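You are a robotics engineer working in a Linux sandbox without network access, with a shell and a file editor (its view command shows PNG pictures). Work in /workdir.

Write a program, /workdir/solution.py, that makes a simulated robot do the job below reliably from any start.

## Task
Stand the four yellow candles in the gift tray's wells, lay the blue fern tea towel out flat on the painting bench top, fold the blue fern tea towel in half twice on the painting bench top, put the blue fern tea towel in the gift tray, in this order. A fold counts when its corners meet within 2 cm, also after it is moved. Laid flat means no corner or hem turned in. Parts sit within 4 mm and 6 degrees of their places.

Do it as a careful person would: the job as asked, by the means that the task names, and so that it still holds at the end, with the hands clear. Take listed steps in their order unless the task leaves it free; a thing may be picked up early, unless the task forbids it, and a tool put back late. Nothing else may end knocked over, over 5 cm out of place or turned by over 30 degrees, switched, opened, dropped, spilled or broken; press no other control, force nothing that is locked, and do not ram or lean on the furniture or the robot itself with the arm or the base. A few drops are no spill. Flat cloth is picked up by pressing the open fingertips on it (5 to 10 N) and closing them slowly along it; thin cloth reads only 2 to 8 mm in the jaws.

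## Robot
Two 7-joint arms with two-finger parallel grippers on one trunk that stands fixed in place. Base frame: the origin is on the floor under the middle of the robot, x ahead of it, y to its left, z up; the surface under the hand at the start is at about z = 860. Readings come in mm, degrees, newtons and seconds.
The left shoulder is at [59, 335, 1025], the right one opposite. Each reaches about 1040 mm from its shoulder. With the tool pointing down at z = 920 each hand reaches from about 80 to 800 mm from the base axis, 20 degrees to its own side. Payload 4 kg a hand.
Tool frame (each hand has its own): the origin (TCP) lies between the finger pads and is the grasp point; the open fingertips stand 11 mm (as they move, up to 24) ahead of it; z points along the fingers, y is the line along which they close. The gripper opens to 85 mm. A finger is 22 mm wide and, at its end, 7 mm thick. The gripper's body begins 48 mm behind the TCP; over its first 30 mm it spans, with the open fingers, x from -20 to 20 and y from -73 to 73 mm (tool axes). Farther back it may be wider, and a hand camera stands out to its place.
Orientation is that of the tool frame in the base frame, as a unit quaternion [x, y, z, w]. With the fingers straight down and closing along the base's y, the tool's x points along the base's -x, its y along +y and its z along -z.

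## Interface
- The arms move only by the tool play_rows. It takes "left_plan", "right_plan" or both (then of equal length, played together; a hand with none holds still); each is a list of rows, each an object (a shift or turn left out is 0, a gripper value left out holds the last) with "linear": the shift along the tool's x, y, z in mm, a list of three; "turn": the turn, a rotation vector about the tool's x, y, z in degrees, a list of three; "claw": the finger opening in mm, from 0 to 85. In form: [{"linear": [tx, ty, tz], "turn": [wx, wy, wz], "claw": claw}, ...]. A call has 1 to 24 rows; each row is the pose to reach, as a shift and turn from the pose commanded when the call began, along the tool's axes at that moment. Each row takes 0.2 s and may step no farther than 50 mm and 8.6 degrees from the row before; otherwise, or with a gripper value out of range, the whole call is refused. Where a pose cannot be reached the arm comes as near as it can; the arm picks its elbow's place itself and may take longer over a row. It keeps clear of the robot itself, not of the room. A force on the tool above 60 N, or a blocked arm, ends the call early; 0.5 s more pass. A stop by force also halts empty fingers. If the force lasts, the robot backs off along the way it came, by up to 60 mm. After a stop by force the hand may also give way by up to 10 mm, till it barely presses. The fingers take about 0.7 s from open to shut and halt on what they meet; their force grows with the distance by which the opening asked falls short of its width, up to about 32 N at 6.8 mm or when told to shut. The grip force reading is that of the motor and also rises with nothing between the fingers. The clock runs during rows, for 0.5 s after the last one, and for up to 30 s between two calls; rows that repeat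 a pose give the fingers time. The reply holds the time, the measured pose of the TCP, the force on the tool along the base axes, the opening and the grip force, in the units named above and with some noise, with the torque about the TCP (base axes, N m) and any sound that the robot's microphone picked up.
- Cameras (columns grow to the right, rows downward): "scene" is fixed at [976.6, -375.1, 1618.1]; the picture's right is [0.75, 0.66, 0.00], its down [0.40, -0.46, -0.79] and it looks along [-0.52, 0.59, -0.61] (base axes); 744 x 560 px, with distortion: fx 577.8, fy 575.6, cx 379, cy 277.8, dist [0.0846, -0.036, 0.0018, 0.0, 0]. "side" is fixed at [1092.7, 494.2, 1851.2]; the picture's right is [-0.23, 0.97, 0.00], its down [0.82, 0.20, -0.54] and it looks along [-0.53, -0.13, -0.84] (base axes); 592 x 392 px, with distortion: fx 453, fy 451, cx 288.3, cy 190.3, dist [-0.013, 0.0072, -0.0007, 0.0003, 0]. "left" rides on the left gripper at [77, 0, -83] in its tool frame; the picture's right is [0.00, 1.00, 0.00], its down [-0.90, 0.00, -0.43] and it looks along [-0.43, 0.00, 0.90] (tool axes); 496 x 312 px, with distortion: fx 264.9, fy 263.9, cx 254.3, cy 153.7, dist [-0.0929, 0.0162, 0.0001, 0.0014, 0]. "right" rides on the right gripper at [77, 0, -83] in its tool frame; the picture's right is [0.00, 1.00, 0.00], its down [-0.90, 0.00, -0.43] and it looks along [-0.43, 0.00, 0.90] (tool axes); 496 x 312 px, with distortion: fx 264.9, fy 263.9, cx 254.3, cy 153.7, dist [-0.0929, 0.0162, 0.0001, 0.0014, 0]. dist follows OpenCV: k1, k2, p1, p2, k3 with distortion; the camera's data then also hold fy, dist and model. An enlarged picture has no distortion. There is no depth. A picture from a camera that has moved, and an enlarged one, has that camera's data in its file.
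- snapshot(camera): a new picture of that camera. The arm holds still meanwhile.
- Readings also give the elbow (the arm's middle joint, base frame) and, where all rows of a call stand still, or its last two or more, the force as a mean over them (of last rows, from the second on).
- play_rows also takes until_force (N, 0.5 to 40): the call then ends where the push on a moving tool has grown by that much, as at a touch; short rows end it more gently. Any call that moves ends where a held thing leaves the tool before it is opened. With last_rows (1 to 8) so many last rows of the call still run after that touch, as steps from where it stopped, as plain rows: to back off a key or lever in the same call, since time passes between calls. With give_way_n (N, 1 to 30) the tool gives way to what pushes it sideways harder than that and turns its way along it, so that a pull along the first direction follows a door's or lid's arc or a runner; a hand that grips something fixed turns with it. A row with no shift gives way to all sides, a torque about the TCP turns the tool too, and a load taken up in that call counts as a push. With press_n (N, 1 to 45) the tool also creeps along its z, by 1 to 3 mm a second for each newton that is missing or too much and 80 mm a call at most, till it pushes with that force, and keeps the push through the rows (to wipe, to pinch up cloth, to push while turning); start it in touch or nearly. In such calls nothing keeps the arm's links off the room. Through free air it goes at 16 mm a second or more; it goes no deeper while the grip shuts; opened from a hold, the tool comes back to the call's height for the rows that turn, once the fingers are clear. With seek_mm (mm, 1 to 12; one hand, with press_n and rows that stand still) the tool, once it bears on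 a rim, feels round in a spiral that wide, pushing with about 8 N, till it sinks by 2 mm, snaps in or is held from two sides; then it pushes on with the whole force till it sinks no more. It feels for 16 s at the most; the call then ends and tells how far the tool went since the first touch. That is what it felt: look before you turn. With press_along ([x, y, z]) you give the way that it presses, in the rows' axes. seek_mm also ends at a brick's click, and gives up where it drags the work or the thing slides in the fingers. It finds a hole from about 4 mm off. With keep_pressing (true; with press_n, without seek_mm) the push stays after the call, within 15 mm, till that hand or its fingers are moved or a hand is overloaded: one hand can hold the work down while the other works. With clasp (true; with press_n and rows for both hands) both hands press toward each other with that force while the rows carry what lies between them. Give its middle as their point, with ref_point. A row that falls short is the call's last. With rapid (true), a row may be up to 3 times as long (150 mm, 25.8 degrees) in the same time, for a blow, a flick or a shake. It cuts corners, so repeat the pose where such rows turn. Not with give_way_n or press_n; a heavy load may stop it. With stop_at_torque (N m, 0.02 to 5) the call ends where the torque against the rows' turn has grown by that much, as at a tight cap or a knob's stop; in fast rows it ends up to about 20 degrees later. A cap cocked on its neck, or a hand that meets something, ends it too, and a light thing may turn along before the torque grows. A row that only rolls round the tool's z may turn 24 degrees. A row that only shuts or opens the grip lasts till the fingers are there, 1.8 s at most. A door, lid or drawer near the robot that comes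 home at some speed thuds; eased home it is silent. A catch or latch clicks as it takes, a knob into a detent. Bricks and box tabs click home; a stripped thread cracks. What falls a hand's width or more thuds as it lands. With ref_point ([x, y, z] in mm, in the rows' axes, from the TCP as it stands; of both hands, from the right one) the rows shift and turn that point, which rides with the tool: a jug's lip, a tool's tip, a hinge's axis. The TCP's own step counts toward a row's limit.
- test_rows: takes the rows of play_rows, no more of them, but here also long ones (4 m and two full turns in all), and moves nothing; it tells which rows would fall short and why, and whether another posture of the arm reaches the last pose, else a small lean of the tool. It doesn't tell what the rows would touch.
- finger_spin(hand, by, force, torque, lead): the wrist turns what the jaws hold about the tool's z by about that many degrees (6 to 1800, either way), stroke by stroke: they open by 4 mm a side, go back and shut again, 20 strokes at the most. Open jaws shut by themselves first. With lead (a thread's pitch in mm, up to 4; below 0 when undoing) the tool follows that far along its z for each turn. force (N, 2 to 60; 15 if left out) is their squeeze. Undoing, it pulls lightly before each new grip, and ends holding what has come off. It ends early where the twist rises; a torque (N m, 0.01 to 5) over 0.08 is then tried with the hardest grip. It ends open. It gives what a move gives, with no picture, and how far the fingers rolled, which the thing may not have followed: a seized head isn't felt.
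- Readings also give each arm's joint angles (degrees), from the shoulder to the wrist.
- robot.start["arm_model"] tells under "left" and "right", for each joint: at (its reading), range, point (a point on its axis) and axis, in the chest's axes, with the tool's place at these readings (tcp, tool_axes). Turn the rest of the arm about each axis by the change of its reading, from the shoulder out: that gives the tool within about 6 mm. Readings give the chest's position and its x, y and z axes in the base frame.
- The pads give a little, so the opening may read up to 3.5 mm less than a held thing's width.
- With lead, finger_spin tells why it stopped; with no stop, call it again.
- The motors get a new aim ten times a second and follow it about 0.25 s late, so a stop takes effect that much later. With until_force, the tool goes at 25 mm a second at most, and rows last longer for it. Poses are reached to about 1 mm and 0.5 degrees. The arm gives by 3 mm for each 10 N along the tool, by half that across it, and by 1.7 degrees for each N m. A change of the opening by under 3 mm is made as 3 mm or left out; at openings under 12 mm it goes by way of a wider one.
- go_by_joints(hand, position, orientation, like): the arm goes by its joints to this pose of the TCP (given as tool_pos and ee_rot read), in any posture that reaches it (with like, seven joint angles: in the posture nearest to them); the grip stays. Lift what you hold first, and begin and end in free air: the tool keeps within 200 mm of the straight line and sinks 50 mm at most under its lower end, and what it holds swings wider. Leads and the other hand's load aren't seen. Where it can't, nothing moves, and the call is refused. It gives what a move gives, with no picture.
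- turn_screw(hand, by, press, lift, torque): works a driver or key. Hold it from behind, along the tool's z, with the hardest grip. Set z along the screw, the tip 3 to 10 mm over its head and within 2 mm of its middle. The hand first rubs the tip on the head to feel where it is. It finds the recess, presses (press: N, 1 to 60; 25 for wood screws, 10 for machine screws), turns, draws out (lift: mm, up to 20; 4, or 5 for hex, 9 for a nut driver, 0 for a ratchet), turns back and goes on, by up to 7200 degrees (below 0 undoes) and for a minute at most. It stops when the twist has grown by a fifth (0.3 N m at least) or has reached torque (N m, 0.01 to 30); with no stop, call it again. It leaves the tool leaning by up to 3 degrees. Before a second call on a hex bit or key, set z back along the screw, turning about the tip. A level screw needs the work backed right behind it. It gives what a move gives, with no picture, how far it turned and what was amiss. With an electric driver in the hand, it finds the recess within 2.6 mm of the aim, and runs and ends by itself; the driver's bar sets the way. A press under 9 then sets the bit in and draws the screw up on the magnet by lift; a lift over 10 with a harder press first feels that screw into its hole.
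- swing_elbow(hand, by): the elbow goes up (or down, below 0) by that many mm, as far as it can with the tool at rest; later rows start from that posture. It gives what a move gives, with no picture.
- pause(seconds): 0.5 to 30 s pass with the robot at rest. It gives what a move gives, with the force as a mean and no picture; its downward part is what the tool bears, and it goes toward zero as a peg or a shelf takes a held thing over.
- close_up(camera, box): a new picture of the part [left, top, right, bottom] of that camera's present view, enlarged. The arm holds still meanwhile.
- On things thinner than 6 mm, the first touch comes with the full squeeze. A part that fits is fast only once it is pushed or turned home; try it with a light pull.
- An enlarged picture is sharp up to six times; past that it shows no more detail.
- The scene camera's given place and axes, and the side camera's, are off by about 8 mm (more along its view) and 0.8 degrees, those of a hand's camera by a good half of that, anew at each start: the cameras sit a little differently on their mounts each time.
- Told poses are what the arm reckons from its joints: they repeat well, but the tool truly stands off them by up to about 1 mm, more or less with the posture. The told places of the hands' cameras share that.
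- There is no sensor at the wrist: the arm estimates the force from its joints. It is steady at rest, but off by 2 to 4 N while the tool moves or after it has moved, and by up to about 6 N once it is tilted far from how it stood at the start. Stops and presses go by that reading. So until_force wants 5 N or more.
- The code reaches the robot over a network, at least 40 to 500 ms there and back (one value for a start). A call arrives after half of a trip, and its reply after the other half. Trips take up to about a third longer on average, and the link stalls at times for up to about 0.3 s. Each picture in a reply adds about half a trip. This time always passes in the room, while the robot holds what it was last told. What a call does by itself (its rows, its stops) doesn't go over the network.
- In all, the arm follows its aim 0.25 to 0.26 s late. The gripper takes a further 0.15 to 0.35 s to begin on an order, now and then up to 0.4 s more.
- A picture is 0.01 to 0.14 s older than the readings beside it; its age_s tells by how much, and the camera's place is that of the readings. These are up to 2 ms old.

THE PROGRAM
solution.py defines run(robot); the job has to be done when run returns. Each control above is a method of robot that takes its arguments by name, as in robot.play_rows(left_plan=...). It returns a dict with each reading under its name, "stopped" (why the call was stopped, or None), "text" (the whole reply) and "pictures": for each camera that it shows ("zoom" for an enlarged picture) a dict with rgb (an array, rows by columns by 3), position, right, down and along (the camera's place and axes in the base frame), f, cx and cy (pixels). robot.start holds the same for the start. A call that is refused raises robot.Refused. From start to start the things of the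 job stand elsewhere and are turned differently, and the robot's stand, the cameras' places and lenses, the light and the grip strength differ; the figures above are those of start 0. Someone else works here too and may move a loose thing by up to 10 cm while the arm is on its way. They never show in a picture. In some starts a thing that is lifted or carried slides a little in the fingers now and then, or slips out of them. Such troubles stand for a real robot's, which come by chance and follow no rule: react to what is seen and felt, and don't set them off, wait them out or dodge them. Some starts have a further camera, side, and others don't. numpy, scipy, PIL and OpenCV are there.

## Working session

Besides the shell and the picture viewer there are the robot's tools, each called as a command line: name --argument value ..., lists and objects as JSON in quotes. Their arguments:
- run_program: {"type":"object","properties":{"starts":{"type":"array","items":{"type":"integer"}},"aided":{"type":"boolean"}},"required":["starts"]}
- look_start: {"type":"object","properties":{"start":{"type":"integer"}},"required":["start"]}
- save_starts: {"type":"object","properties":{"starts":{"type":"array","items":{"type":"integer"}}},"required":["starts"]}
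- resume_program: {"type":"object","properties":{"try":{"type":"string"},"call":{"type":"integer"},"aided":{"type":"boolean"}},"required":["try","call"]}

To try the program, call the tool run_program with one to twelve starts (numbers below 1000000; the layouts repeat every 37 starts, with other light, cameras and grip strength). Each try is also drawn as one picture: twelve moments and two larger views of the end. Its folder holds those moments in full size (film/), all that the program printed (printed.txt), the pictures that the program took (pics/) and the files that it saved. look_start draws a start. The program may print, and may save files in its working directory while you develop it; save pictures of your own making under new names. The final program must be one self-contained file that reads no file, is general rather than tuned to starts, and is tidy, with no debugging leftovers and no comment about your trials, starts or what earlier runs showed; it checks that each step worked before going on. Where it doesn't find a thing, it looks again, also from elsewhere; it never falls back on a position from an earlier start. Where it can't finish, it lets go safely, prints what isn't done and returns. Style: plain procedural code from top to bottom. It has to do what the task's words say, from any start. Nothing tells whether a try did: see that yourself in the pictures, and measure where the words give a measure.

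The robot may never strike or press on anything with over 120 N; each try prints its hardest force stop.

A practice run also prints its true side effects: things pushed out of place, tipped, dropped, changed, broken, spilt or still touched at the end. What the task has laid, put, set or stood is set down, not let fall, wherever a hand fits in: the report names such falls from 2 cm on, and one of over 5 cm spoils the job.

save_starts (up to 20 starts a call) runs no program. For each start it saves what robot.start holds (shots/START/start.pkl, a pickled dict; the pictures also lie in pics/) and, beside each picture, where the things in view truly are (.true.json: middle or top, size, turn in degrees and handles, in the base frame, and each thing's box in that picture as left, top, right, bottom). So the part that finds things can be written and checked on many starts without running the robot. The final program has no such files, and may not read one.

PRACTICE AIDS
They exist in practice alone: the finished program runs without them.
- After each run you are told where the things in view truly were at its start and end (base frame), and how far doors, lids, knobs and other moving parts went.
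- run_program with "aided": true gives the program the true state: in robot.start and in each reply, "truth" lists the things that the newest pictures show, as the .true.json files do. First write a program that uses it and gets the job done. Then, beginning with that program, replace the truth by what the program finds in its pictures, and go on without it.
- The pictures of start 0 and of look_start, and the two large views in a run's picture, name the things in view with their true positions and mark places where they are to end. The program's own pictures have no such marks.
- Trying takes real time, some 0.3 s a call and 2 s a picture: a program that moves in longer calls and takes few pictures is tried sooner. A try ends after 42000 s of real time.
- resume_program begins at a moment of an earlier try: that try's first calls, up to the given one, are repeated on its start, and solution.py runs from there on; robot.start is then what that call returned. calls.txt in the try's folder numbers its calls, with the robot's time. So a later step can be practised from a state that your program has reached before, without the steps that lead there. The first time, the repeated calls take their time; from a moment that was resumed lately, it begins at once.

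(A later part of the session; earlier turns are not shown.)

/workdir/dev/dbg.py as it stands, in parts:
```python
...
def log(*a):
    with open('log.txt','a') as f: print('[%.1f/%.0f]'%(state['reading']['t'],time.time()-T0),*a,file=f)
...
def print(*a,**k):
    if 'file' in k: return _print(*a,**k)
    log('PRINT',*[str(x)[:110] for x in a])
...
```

run_program --starts '[39,40,43,45,46,47,49,51,53,55,56,57]' --aided true

```text
start 39: the program ran to its end; ended at 697 s after 345 calls; force stops 0; side effects: none; picture: runs/042_start39/film.png
truly, at the start (base frame, mm): beeswax votive middle [383.0, 139.0, 898.0], turned 178.0 degrees; beeswax votive middle [492.0, 53.0, 877.0], turned -6.0 degrees; beeswax votive middle [557.0, 63.0, 877.0], turned -3.0 degrees; beeswax votive middle [672.0, 127.0, 877.0], turned -94.0 degrees; blue fern tea towel middle [481.0, -418.0, 877.0], its own corners [[375.0, -458.0, 878.0], [505.0, -483.0, 861.0], [632.0, -387.0, 878.0], [429.0, -333.0, 861.0]], 31% lying open; painting bench top top [790.0, 200.0, 860.0], turned -90.0 degrees; gift tray top [495.0, 347.0, 872.0], turned -90.0 degrees; gift parts board middle [495.0, 280.0, 864.0], turned -90.0 degrees; gift tray middle [495.0, 320.0, 881.0], turned -90.0 degrees; glass muller middle [780.0, -300.0, 910.0], turned 90.0 degrees
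truly, at the end (base frame, mm): beeswax votive middle [400.0, 225.0, 902.0], turned 175.0 degrees; beeswax votive middle [573.0, 221.0, 902.0], turned -95.0 degrees; beeswax votive middle [449.0, 236.0, 900.0], turned 108.0 degrees; beeswax votive middle [517.0, 222.0, 902.0], turned -68.0 degrees; blue fern tea towel middle [488.0, 335.0, 876.0], its own corners [[396.0, 279.0, 874.0], [398.0, 277.0, 875.0], [395.0, 277.0, 877.0], [405.0, 278.0, 881.0]], 26% lying open; painting bench top top [790.0, 200.0, 860.0], turned -90.0 degrees; gift tray top [491.0, 344.0, 872.0], turned -92.0 degrees; gift tray middle [490.0, 317.0, 881.0], turned -92.0 degrees; gift parts board middle [495.0, 280.0, 864.0], turned -90.0 degrees
truly, parts that move: painting bench top right drawer slides from 0 (shut) to 601 (open) mm: 0 at the start, 0 to 0 on the way, 0 at the end; painting bench bottom right drawer slides from 0 (shut) to 601 (open) mm: 0 at the start, 0 to 0 on the way, 0 at the end

start 40: the program ran to its end; ended at 855 s after 401 calls; force stops 0; side effects: none; picture: runs/042_start40/film.png
truly, at the start (base frame, mm): beeswax votive middle [424.0, -195.0, 877.0], turned 179.0 degrees; beeswax votive middle [484.0, -117.0, 898.0], turned 124.0 degrees; beeswax votive middle [577.0, -105.0, 898.0], turned -90.0 degrees; beeswax votive middle [720.0, -121.0, 877.0], turned 87.0 degrees; blue fern tea towel middle [535.0, -701.0, 879.0], its own corners [[470.0, -791.0, 865.0], [549.0, -733.0, 861.0], [615.0, -731.0, 862.0], [501.0, -623.0, 861.0]], 26% lying open; painting bench top top [840.0, -50.0, 860.0], turned -90.0 degrees; gift tray top [545.0, 97.0, 872.0], turned -90.0 degrees; gift tray middle [545.0, 70.0, 881.0], turned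 -90.0 degrees; gift parts board middle [545.0, 30.0, 864.0], turned -90.0 degrees; wide priming brush middle [811.0, 150.0, 866.0], turned -92.0 degrees; blue handled flat brush middle [811.0, 221.0, 866.0], turned -87.0 degrees
truly, at the end (base frame, mm): beeswax votive middle [632.0, -22.0, 902.0], turned -159.0 degrees; beeswax votive middle [459.0, -22.0, 902.0], turned 119.0 degrees; beeswax votive middle [574.0, -22.0, 902.0], turned -89.0 degrees; beeswax votive middle [516.0, -22.0, 902.0], turned 25.0 degrees; blue fern tea towel middle [460.0, -584.0, 862.0], its own corners [[368.0, -637.0, 851.0], [374.0, -639.0, 870.0], [391.0, -646.0, 840.0], [381.0, -646.0, 847.0]], 26% lying open; painting bench top top [840.0, -50.0, 860.0], turned -90.0 degrees; gift tray top [545.0, 97.0, 872.0], turned -90.0 degrees; gift tray middle [545.0, 70.0, 881.0], turned -90.0 degrees; gift parts board middle [545.0, 30.0, 864.0], turned -90.0 degrees; wooden palette middle [780.0, -730.0, 862.0], turned -86.0 degrees; glass muller middle [830.0, -550.0, 910.0], turned 90.0 degrees; blue handled flat brush middle [811.0, 221.0, 866.0], turned -87.0 degrees; wide priming brush middle [811.0, 150.0, 866.0], turned -92.0 degrees

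start 43: the program ran to its end; ended at 739 s after 338 calls; force stops 0; side effects: none; picture: runs/042_start43/film.png
truly, at the start (base frame, mm): beeswax votive middle [409.0, 206.0, 898.0], turned 77.0 degrees; beeswax votive middle [445.0, 101.0, 877.0], turned -3.0 degrees; beeswax votive middle [527.0, 195.0, 898.0], turned -90.0 degrees; beeswax votive middle [586.0, 167.0, 898.0], turned -23.0 degrees; blue fern tea towel middle [484.0, -358.0, 877.0], its own corners [[435.0, -466.0, 873.0], [530.0, -433.0, 861.0], [603.0, -358.0, 864.0], [471.0, -297.0, 862.0]], 31% lying open; painting bench top top [790.0, 250.0, 860.0], turned -90.0 degrees; gift tray top [495.0, 397.0, 872.0], turned -90.0 degrees; gift tray middle [495.0, 370.0, 881.0], turned -90.0 degrees; gift parts board middle [495.0, 330.0, 864.0], turned -90.0 degrees; glass muller middle [780.0, -250.0, 910.0], turned 90.0 degrees
truly, at the end (base frame, mm): beeswax votive middle [408.0, 277.0, 902.0], turned 77.0 degrees; beeswax votive middle [524.0, 275.0, 902.0], turned -10.0 degrees; beeswax votive middle [464.0, 275.0, 902.0], turned -98.0 degrees; beeswax votive middle [582.0, 276.0, 902.0], turned -25.0 degrees; blue fern tea towel middle [491.0, 387.0, 877.0], its own corners [[404.0, 333.0, 873.0], [404.0, 340.0, 873.0], [397.0, 333.0, 878.0], [396.0, 334.0, 874.0]], 26% lying open; painting bench top top [790.0, 250.0, 860.0], turned -90.0 degrees; gift tray top [495.0, 396.0, 872.0], turned -90.0 degrees; gift tray middle [495.0, 369.0, 881.0], turned -90.0 degrees; gift parts board middle [495.0, 330.0, 864.0], turned -90.0 degrees

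start 45: the program ran to its end; ended at 614 s after 276 calls; force stops 0; side effects: none; picture: runs/042_start45/film.png
truly, at the start (base frame, mm): beeswax votive middle [524.0, 128.0, 898.0], turned 101.0 degrees; beeswax votive middle [714.0, 154.0, 898.0], turned -85.0 degrees; beeswax votive middle [586.0, 136.0, 898.0], turned -40.0 degrees; beeswax votive middle [708.0, 49.0, 877.0], turned 3.0 degrees; blue fern tea towel middle [592.0, -387.0, 876.0], its own corners [[542.0, -487.0, 875.0], [619.0, -446.0, 861.0], [735.0, -354.0, 861.0], [503.0, -296.0, 866.0]], 33% lying open; painting bench top top [890.0, 200.0, 860.0], turned -90.0 degrees; gift tray top [595.0, 347.0, 872.0], turned -90.0 degrees
truly, at the end (base frame, mm): beeswax votive middle [509.0, 226.0, 902.0], turned 101.0 degrees; beeswax votive middle [682.0, 228.0, 902.0], turned -84.0 degrees; beeswax votive middle [567.0, 228.0, 902.0], turned -41.0 degrees; beeswax votive middle [625.0, 228.0, 902.0], turned 113.0 degrees; blue fern tea towel middle [595.0, 345.0, 876.0], its own corners [[511.0, 278.0, 874.0], [513.0, 281.0, 878.0], [508.0, 279.0, 880.0], [509.0, 284.0, 883.0]], 26% lying open; painting bench top top [890.0, 200.0, 860.0], turned -90.0 degrees; gift tray top [595.0, 347.0, 872.0], turned -90.0 degrees; gift tray middle [595.0, 320.0, 881.0], turned -90.0 degrees; gift parts board middle [595.0, 280.0, 864.0], turned -90.0 degrees

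start 46: the program ran to its end; ended at 809 s after 362 calls; force stops 0; side effects: none; picture: runs/042_start46/film.png
truly, at the start (base frame, mm): beeswax votive middle [424.0, 162.0, 877.0], turned 178.0 degrees; beeswax votive middle [512.0, 245.0, 898.0], turned -90.0 degrees; beeswax votive middle [567.0, 218.0, 898.0], turned 88.0 degrees; beeswax votive middle [642.0, 245.0, 898.0], turned -90.0 degrees; blue fern tea towel middle [542.0, -302.0, 879.0], its own corners [[477.0, -402.0, 868.0], [574.0, -371.0, 861.0], [679.0, -315.0, 861.0], [514.0, -212.0, 861.0]], 28% lying open; painting bench top top [840.0, 300.0, 860.0], turned -90.0 degrees; gift tray top [545.0, 447.0, 872.0], turned -90.0 degrees; glass muller middle [830.0, -200.0, 910.0], turned 90.0 degrees
truly, at the end (base frame, mm): beeswax votive middle [514.0, 330.0, 902.0], turned -104.0 degrees; beeswax votive middle [455.0, 331.0, 902.0], turned -133.0 degrees; beeswax votive middle [572.0, 330.0, 902.0], turned 86.0 degrees; beeswax votive middle [630.0, 329.0, 902.0], turned -90.0 degrees; blue fern tea towel middle [595.0, -44.0, 863.0], its own corners [[528.0, -253.0, 861.0], [716.0, -207.0, 861.0], [679.0, 166.0, 861.0], [464.0, 94.0, 873.0]], 90% lying open; painting bench top top [840.0, 300.0, 860.0], turned -90.0 degrees; gift tray top [544.0, 449.0, 872.0], turned -90.0 degrees; glass muller middle [830.0, -200.0, 910.0], turned 90.0 degrees; wooden palette middle [780.0, -380.0, 862.0], turned -86.0 degrees; gift parts board middle [545.0, 380.0, 864.0], turned -90.0 degrees; gift tray middle [544.0, 422.0, 881.0], turned -90.0 degrees; rinsing jar middle [990.0, 80.0, 910.0], turned 90.0 degrees; painting bench top right drawer middle [777.0, 70.0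, 730.0], slid to 0.0 (shut 0.0, open 601.0); glass mulling slab middle [1020.0, -200.0, 865.0], turned -90.0 degrees; open wax polish tin middle [1040.0, 210.0, 871.0], turned 90.0 degrees; wide priming brush middle [811.0, 500.0, 866.0], turned -92.0 degrees
truly, parts that move: painting bench top far right drawer slides from 0 (shut) to 601 (open) mm: 0 at the start, 0 to 0 on the way, 0 at the end; painting bench top right drawer slides from 0 (shut) to 601 (open) mm: 0 at the start, 0 to 0 on the way, 0 at the end; painting bench top left drawer slides from 0 (shut) to 601 (open) mm: 0 at the start, 0 to 0 on the way, 0 at the end; painting bench bottom right drawer slides from 0 (shut) to 601 (open) mm: 0 at the start, 0 to 0 on the way, 0 at the end; painting bench bottom left drawer slides from 0 (shut) to 601 (open) mm: 0 at the start, 0 to 0 on the way, 0 at the end; painting bench bottom far right drawer slides from 0 (shut) to 601 (open) mm: 0 at the start, 0 to 0 on the way, 0 at the end

start 47: the program ran to its end; ended at 808 s after 352 calls; force stops 0; side effects: none; picture: runs/042_start47/film.png
truly, at the start (base frame, mm): beeswax votive middle [408.0, 8.0, 877.0], turned -1.0 degrees; beeswax votive middle [466.0, 66.0, 898.0], turned -141.0 degrees; beeswax votive middle [527.0, 95.0, 898.0], turned -90.0 degrees; beeswax votive middle [592.0, 95.0, 898.0], turned -90.0 degrees; blue fern tea towel middle [487.0, -432.0, 877.0], its own corners [[428.0, -523.0, 866.0], [522.0, -492.0, 861.0], [631.0, -400.0, 861.0], [481.0, -359.0, 861.0]], 33% lying open; painting bench top top [790.0, 150.0, 860.0], turned -90.0 degrees; gift tray top [495.0, 297.0, 872.0], turned -90.0 degrees; gift tray middle [495.0, 270.0,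 881.0], turned -90.0 degrees; gift parts board middle [495.0, 230.0, 864.0], turned -90.0 degrees
truly, at the end (base frame, mm): beeswax votive middle [409.0, 176.0, 902.0], turned 81.0 degrees; beeswax votive middle [467.0, 176.0, 902.0], turned -140.0 degrees; beeswax votive middle [524.0, 176.0, 902.0], turned -89.0 degrees; beeswax votive middle [582.0, 177.0, 902.0], turned -91.0 degrees; blue fern tea towel middle [580.0, -198.0, 865.0], its own corners [[659.0, -369.0, 880.0], [651.0, -355.0, 868.0], [425.0, -85.0, 862.0], [584.0, -2.0, 865.0]], 54% lying open; painting bench top top [790.0, 150.0, 860.0], turned -90.0 degrees; gift tray top [495.0, 297.0, 872.0], turned -90.0 degrees; glass muller middle [780.0, -350.0, 910.0], turned 90.0 degrees; wooden palette middle [730.0, -530.0, 862.0], turned -86.0 degrees; gift parts board middle [495.0, 230.0, 864.0], turned -90.0 degrees; gift tray middle [495.0, 270.0, 881.0], turned -90.0 degrees; rinsing jar middle [940.0, -70.0, 910.0], turned 90.0 degrees; glass mulling slab middle [970.0, -350.0, 865.0], turned -90.0 degrees; open wax polish tin middle [990.0, 60.0, 871.0], turned 90.0 degrees; wide priming brush middle [761.0, 350.0, 866.0], turned -92.0 degrees

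start 49: the program ran to its end; ended at 837 s after 373 calls; force stops 0; side effects: none; picture: runs/042_start49/film.png
truly, at the start (base frame, mm): beeswax votive middle [344.0, 106.0, 877.0], turned 178.0 degrees; beeswax votive middle [412.0, 195.0, 898.0], turned -90.0 degrees; beeswax votive middle [486.0, 203.0, 898.0], turned 73.0 degrees; beeswax votive middle [542.0, 195.0, 898.0], turned -90.0 degrees; blue fern tea towel middle [431.0, -315.0, 880.0], its own corners [[344.0, -420.0, 876.0], [461.0, -345.0, 861.0], [552.0, -277.0, 882.0], [366.0, -239.0, 861.0]], 28% lying open; painting bench top top [740.0, 250.0, 860.0], turned -90.0 degrees; gift tray top [445.0, 397.0, 872.0], turned -90.0 degrees; gift tray middle [445.0, 370.0, 881.0], turned -90.0 degrees; gift parts board middle [445.0, 330.0, 864.0], turned -90.0 degrees
truly, at the end (base frame, mm): beeswax votive middle [532.0, 279.0, 902.0], turned 172.0 degrees; beeswax votive middle [417.0, 277.0, 902.0], turned -90.0 degrees; beeswax votive middle [476.0, 278.0, 902.0], turned 72.0 degrees; beeswax votive middle [359.0, 278.0, 902.0], turned -126.0 degrees; blue fern tea towel middle [523.0, -50.0, 867.0], its own corners [[571.0, -262.0, 862.0], [366.0, -132.0, 874.0], [614.0, 92.0, 861.0], [582.0, 66.0, 861.0]], 60% lying open; painting bench top top [740.0, 250.0, 860.0], turned -90.0 degrees; gift tray top [445.0, 397.0, 872.0], turned -90.0 degrees; glass muller middle [730.0, -250.0, 910.0], turned 90.0 degrees; wooden palette middle [680.0, -430.0, 862.0], turned -86.0 degrees; gift parts board middle [445.0, 330.0, 864.0], turned -90.0 degrees; gift tray middle [445.0, 370.0, 881.0], turned -90.0 degrees; rinsing jar middle [890.0, 30.0, 910.0], turned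 90.0 degrees; glass mulling slab middle [920.0, -250.0, 865.0], turned -90.0 degrees; wide priming brush middle [711.0, 450.0, 866.0], turned -92.0 degrees; open wax polish tin middle [940.0, 160.0, 871.0], turned 90.0 degrees; wet green brush middle [730.0, -620.0, 865.0], turned -89.0 degrees

start 51: the program ran to its end; ended at 448 s after 217 calls; force stops 0; side effects: none; picture: runs/042_start51/film.png
truly, at the start (base frame, mm): beeswax votive middle [426.0, 263.0, 898.0], turned -74.0 degrees; beeswax votive middle [513.0, 295.0, 898.0], turned -90.0 degrees; beeswax votive middle [601.0, 275.0, 898.0], turned 70.0 degrees; beeswax votive middle [674.0, 209.0, 878.0], turned 8.0 degrees; blue fern tea towel middle [543.0, -297.0, 877.0], its own corners [[414.0, -369.0, 862.0], [553.0, -341.0, 861.0], [688.0, -284.0, 861.0], [467.0, -211.0, 861.0]], 34% lying open; painting bench top top [840.0, 350.0, 860.0], turned -90.0 degrees; gift tray top [545.0, 497.0, 872.0], turned -90.0 degrees; gift parts board middle [545.0, 430.0, 864.0], turned -90.0 degrees; gift tray middle [545.0, 470.0, 881.0], turned -90.0 degrees
truly, at the end (base frame, mm): beeswax votive middle [516.0, 378.0, 902.0], turned -75.0 degrees; beeswax votive middle [459.0, 378.0, 902.0], turned -142.0 degrees; beeswax votive middle [573.0, 379.0, 902.0], turned 71.0 degrees; beeswax votive middle [631.0, 379.0, 902.0], turned 117.0 degrees; blue fern tea towel middle [554.0, 493.0, 876.0], its own corners [[470.0, 438.0, 873.0], [470.0, 439.0, 874.0], [455.0, 434.0, 873.0], [461.0, 434.0, 877.0]], 27% lying open; painting bench top top [840.0, 350.0, 860.0], turned -90.0 degrees; gift tray top [545.0, 498.0, 872.0], turned -90.0 degrees; gift tray middle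 [545.0, 471.0, 881.0], turned -90.0 degrees; gift parts board middle [545.0, 430.0, 864.0], turned -90.0 degrees

start 53: the program ran to its end; ended at 658 s after 297 calls; force stops 0; side effects: none; picture: runs/042_start53/film.png
truly, at the start (base frame, mm): beeswax votive middle [395.0, -35.0, 878.0], turned 0.0 degrees; beeswax votive middle [463.0, 45.0, 898.0], turned -90.0 degrees; beeswax votive middle [527.0, 45.0, 898.0], turned -90.0 degrees; beeswax votive middle [577.0, -51.0, 877.0], turned 0.0 degrees; blue fern tea towel middle [490.0, -502.0, 878.0], its own corners [[389.0, -597.0, 862.0], [533.0, -528.0, 861.0], [612.0, -437.0, 861.0], [389.0, -469.0, 861.0]], 31% lying open; painting bench top top [790.0, 100.0, 860.0], turned -90.0 degrees; gift tray top [495.0, 247.0, 872.0], turned -90.0 degrees; gift tray middle [495.0, 220.0, 881.0], turned -90.0 degrees; gift parts board middle [495.0, 180.0, 864.0], turned -90.0 degrees; wide priming brush middle [761.0, 300.0, 866.0], turned -92.0 degrees
truly, at the end (base frame, mm): beeswax votive middle [408.0, 128.0, 902.0], turned 45.0 degrees; beeswax votive middle [467.0, 128.0, 902.0], turned -90.0 degrees; beeswax votive middle [525.0, 128.0, 902.0], turned -89.0 degrees; beeswax votive middle [582.0, 128.0, 902.0], turned 117.0 degrees; blue fern tea towel middle [493.0, 240.0, 876.0], its own corners [[401.0, 186.0, 875.0], [403.0, 188.0, 873.0], [402.0, 186.0, 879.0], [399.0, 184.0, 875.0]], 26% lying open; painting bench top top [790.0, 100.0, 860.0], turned -90.0 degrees; gift tray top [495.0, 247.0, 872.0], turned -90.0 degrees; gift tray middle [495.0, 220.0, 881.0], turned -90.0 degrees; gift parts board middle [495.0, 180.0, 864.0], turned -90.0 degrees

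start 55: the program ran to its end; ended at 636 s after 307 calls; force stops 0; side effects: none; picture: runs/042_start55/film.png
truly, at the start (base frame, mm): beeswax votive middle [357.0, 101.0, 877.0], turned -176.0 degrees; beeswax votive middle [329.0, 212.0, 898.0], turned 90.0 degrees; beeswax votive middle [485.0, 162.0, 898.0], turned -104.0 degrees; beeswax votive middle [542.0, 195.0, 898.0], turned -90.0 degrees; blue fern tea towel middle [445.0, -374.0, 878.0], its own corners [[383.0, -471.0, 867.0], [473.0, -437.0, 861.0], [586.0, -368.0, 882.0], [359.0, -299.0, 870.0]], 28% lying open; painting bench top top [740.0, 250.0, 860.0], turned -90.0 degrees; gift tray top [445.0, 397.0, 872.0], turned -90.0 degrees; gift parts board middle [445.0, 330.0, 864.0], turned -90.0 degrees; gift tray middle [445.0, 370.0, 881.0], turned -90.0 degrees
truly, at the end (base frame, mm): beeswax votive middle [417.0, 279.0, 902.0], turned 174.0 degrees; beeswax votive middle [358.0, 278.0, 902.0], turned 89.0 degrees; beeswax votive middle [473.0, 279.0, 902.0], turned -103.0 degrees; beeswax votive middle [531.0, 278.0, 902.0], turned -89.0 degrees; blue fern tea towel middle [434.0, 397.0, 878.0], its own corners [[344.0, 343.0, 876.0], [352.0, 337.0, 890.0], [345.0, 355.0, 873.0], [345.0, 346.0, 874.0]], 26% lying open; painting bench top top [740.0, 250.0, 860.0], turned -90.0 degrees; gift tray top [445.0, 398.0, 872.0], turned -90.0 degrees; gift tray middle [445.0, 371.0, 881.0], turned -90.0 degrees; gift parts board middle [445.0, 330.0, 864.0], turned -90.0 degrees

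start 56: the program ran to its end; ended at 489 s after 258 calls; force stops 0; side effects: none; picture: runs/042_start56/film.png
truly, at the start (base frame, mm): beeswax votive middle [473.0, 113.0, 898.0], turned 131.0 degrees; beeswax votive middle [549.0, 54.0, 877.0], turned 3.0 degrees; beeswax votive middle [625.0, 120.0, 898.0], turned 98.0 degrees; beeswax votive middle [699.0, 59.0, 877.0], turned 4.0 degrees; blue fern tea towel middle [582.0, -415.0, 882.0], its own corners [[530.0, -513.0, 867.0], [615.0, -485.0, 861.0], [681.0, -407.0, 876.0], [531.0, -413.0, 863.0]], 24% lying open; painting bench top top [890.0, 200.0, 860.0], turned -90.0 degrees; gift tray top [595.0, 347.0, 872.0], turned -90.0 degrees; gift parts board middle [595.0, 280.0, 864.0], turned -90.0 degrees; gift tray middle [595.0, 320.0, 881.0], turned -90.0 degrees
truly, at the end (base frame, mm): beeswax votive middle [508.0, 229.0, 902.0], turned 131.0 degrees; beeswax votive middle [682.0, 227.0, 902.0], turned 85.0 degrees; beeswax votive middle [624.0, 228.0, 902.0], turned 99.0 degrees; beeswax votive middle [564.0, 229.0, 902.0], turned 60.0 degrees; blue fern tea towel middle [593.0, 346.0, 876.0], its own corners [[509.0, 293.0, 873.0], [511.0, 291.0, 874.0], [490.0, 289.0, 873.0], [497.0, 286.0, 876.0]], 28% lying open; painting bench top top [890.0, 200.0, 860.0], turned -90.0 degrees; gift tray top [595.0, 348.0, 872.0], turned -90.0 degrees; gift tray middle [595.0, 321.0, 881.0], turned -90.0 degrees; gift parts board middle [595.0, 280.0, 864.0], turned -90.0 degrees

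start 57: the program ran to its end; ended at 505 s after 242 calls; force stops 0; side effects: none; picture: runs/042_start57/film.png
truly, at the start (base frame, mm): beeswax votive middle [448.0, 295.0, 898.0], turned -90.0 degrees; beeswax votive middle [513.0, 295.0, 898.0], turned -90.0 degrees; beeswax votive middle [612.0, 216.0, 877.0], turned -1.0 degrees; beeswax votive middle [722.0, 298.0, 878.0], turned -91.0 degrees; blue fern tea towel middle [540.0, -265.0, 882.0], its own corners [[434.0, -351.0, 862.0], [562.0, -302.0, 861.0], [668.0, -230.0, 864.0], [455.0, -228.0, 861.0]], 27% lying open; painting bench top top [840.0, 350.0, 860.0], turned -90.0 degrees; gift tray top [545.0, 497.0, 872.0], turned -90.0 degrees; gift parts board middle [545.0, 430.0, 864.0], turned -90.0 degrees; gift tray middle [545.0, 470.0, 881.0], turned -90.0 degrees; glass muller middle [830.0, -150.0, 910.0], turned 90.0 degrees
truly, at the end (base frame, mm): beeswax votive middle [459.0, 375.0, 902.0], turned -90.0 degrees; beeswax votive middle [516.0, 376.0, 902.0], turned -96.0 degrees; beeswax votive middle [632.0, 376.0, 902.0], turned 126.0 degrees; beeswax votive middle [575.0, 375.0, 902.0], turned 172.0 degrees; blue fern tea towel middle [549.0, 488.0, 876.0], its own corners [[461.0, 433.0, 873.0], [462.0, 429.0, 874.0], [458.0, 425.0, 882.0], [461.0, 423.0, 882.0]], 27% lying open; painting bench top top [840.0, 350.0, 860.0], turned -90.0 degrees; gift tray top [545.0, 496.0, 872.0], turned -90.0 degrees; gift tray middle [545.0, 469.0, 881.0], turned -90.0 degrees; gift parts board middle [545.0, 430.0, 864.0], turned -90.0 degrees
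```

```bash
cd /workdir
for s in 39 40 43 45 46 47 49 51 53 55 56 57; do echo "== $s"; python3 - runs/042_start$s <<'E'
import sys,re
o=[]
for l in open(sys.argv[1]+'/log.txt'):
    t=l[1:l.index('.')] if l.startswith('[') else ''
    w=l.split()
    if ' DO ' in l and w[-1] not in('stand_up','lift'): o.append({'put_in_well':'W','fold_lengthwise':'F1','fold_across':'F2','put_in_tray':'TRAY'}.get(w[-1],w[-1]))
    elif ' room ' in l: o.append('|t'+t)
    elif ' corners ' in l and 'open' in l: 
        v=l.split('open ')[1].split()[0]; o.append(v[1:] if v[0]=='0' else v)
    elif ' pairs ' in l or ' spread ' in l: o[-1]='('+','.join(w[2:])+')'
    elif '_flaw' in l: o.append('f'+w[-1])
    elif 'PRINT' in l: o.append('!['+l.split('PRINT')[1].split(':',1)[1].strip()[:26]+']')
    elif 'CRASH' in l: o.append('CRASH')
    elif 'END' in l: o.append('END'+t)
print(' '.join(o))
E
done
```

```text
== 39
W ![the candle was missed] W ![the candle did not stay st] W ![the candle does not go int] W ![stopped in row 11 (left ha] W |t414 .31 drag .75 lay .94 lay 1.0 F1 (3,5) f0.48 F2 (12) f0.40 slide (13) f0.17 slide (15) f0.12 scoop TRAY (11) f0.38 END697
== 40
W W ![stopped in row 8 (right ha] W W |t206 .26 drag .51 drag .45 drag .55 lay .68 lay .82 lay .96 smooth .98 F1 (18,17) f1.11 .49 lay .48 lay .36 drag .47 lay .49 lay .69 lay .96 smooth .96 smooth .97 lay .99 F1 (2,3) f0.51 F2 (18) f0.67 slide ![the towel is not folded an] ![stopped in row 3 (right ha] END855
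== 43
W ![the candle has been moved] W W ![stopped in row 12 (left ha] W |t210 .31 drag .61 drag .63 drag .39 lay .53 lay .43 lay ![stopped in row 5 (left han] .38 lay .46 lay .41 drag .58 lay .81 lay .99 F1 (9,7) f0.71 F2 (7) f0.42 slide (13) f0.33 scoop TRAY (11) f0.44 END739
== 45
W W W W |t173 .33 drag .9 drag .96 lay ![the cloth is not in the fi] .96 lay .98 lay 1.0 lay .95 lay .99 smooth .99 F1 (7,14) f1.00 F2 (12) f0.23 slide (11) f0.18 slide (16) f0.11 scoop TRAY (11) f0.25 END613
== 46
W W ![the candle does not go int] W ![the candle has been moved] W W |t280 .28 drag .56 lay .63 lay .86 lay .94 lay .92 lay .92 drag .63 drag .53 lay .54 lay .5 drag .46 lay .51 lay .93 lay .92 lay ![the towel is not folded an] END809
== 47
W W W ![stopped in row 4 (left han] W |t165 .33 drag .57 lay .68 lay 1.0 F1 (13,15) f1.16 .5 lay .43 lay .89 lay 1.0 F1 (19,27) f2.41 .49 lay .48 lay .33 drag .44 lay .73 lay .85 lay .99 F1 (29,48) f2.45 .44 lay .49 lay ![the towel is not folded an] END807
== 49
W ![the candle has been moved] W W W |t186 .28 drag ![the right hand fell short] ![the right hand fell short] .43 drag .37 drag .41 drag .46 lay .52 lay .85 lay 1.0 F1 (31,27) f2.20 .54 lay .58 lay 1.0 smooth 1.0 F1 (5,18) f0.85 F2 (160) f2.58 .3 drag .25 drag .34 lay .51 lay .55 lay .49 drag .42 lay ![the towel is not folded an] END836
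== 51
![the candle has been moved] W W W W |t201 .34 drag .73 lay .98 smooth .99 F1 (12,9) f0.53 F2 (16) f0.80 slide (17) f0.50 scoop TRAY (16) f0.38 END447
== 53
W W W W |t205 .31 drag .51 lay .81 lay .99 F1 (19,13) f1.13 .48 lay .58 lay .63 lay 1.0 F1 (10,8) f0.48 F2 (7) f0.37 slide (15) f0.19 slide (21) f0.13 scoop TRAY (6) f0.17 END657
== 55
W W W W |t193 .28 drag .64 drag .79 drag .38 lay .37 lay .89 lay .9 drag .56 lay .87 lay .99 smooth 1.0 F1 (6,6) f0.59 F2 (12) f0.41 slide (30) f0.16 scoop TRAY (26) f0.17 END636
== 56
W W W W |t234 .24 drag .58 lay .81 lay .98 F1 (19,2) f0.47 F2 (20) f0.74 slide (21) f0.29 slide (20) f0.34 scoop TRAY (21) f0.72 END489
== 57
W W W ![stopped in row 5 (left han] ![the candle has been moved] W |t244 .27 drag .71 lay .8 lay .98 F1 (15,4) f0.75 F2 (16) f0.44 slide (35) f0.13 scoop TRAY (13) f0.43 END504
```

```bash
cd /workdir && wc -l src/*.py && ls runs | tail -20
```

```text
  266 src/a_motion.py
  171 src/b_camera.py
  158 src/c_see.py
  215 src/d_candles.py
  186 src/e_cloth.py
  572 src/f_towel.py
 1568 total
037_start31
037_start32
037_start34
037_start5
038_start34
039_start34
040_start34
041_start34
042_start39
042_start40
042_start43
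042_start45
042_start46
042_start47
042_start49
042_start51
042_start53
042_start55
042_start56
042_start57
```

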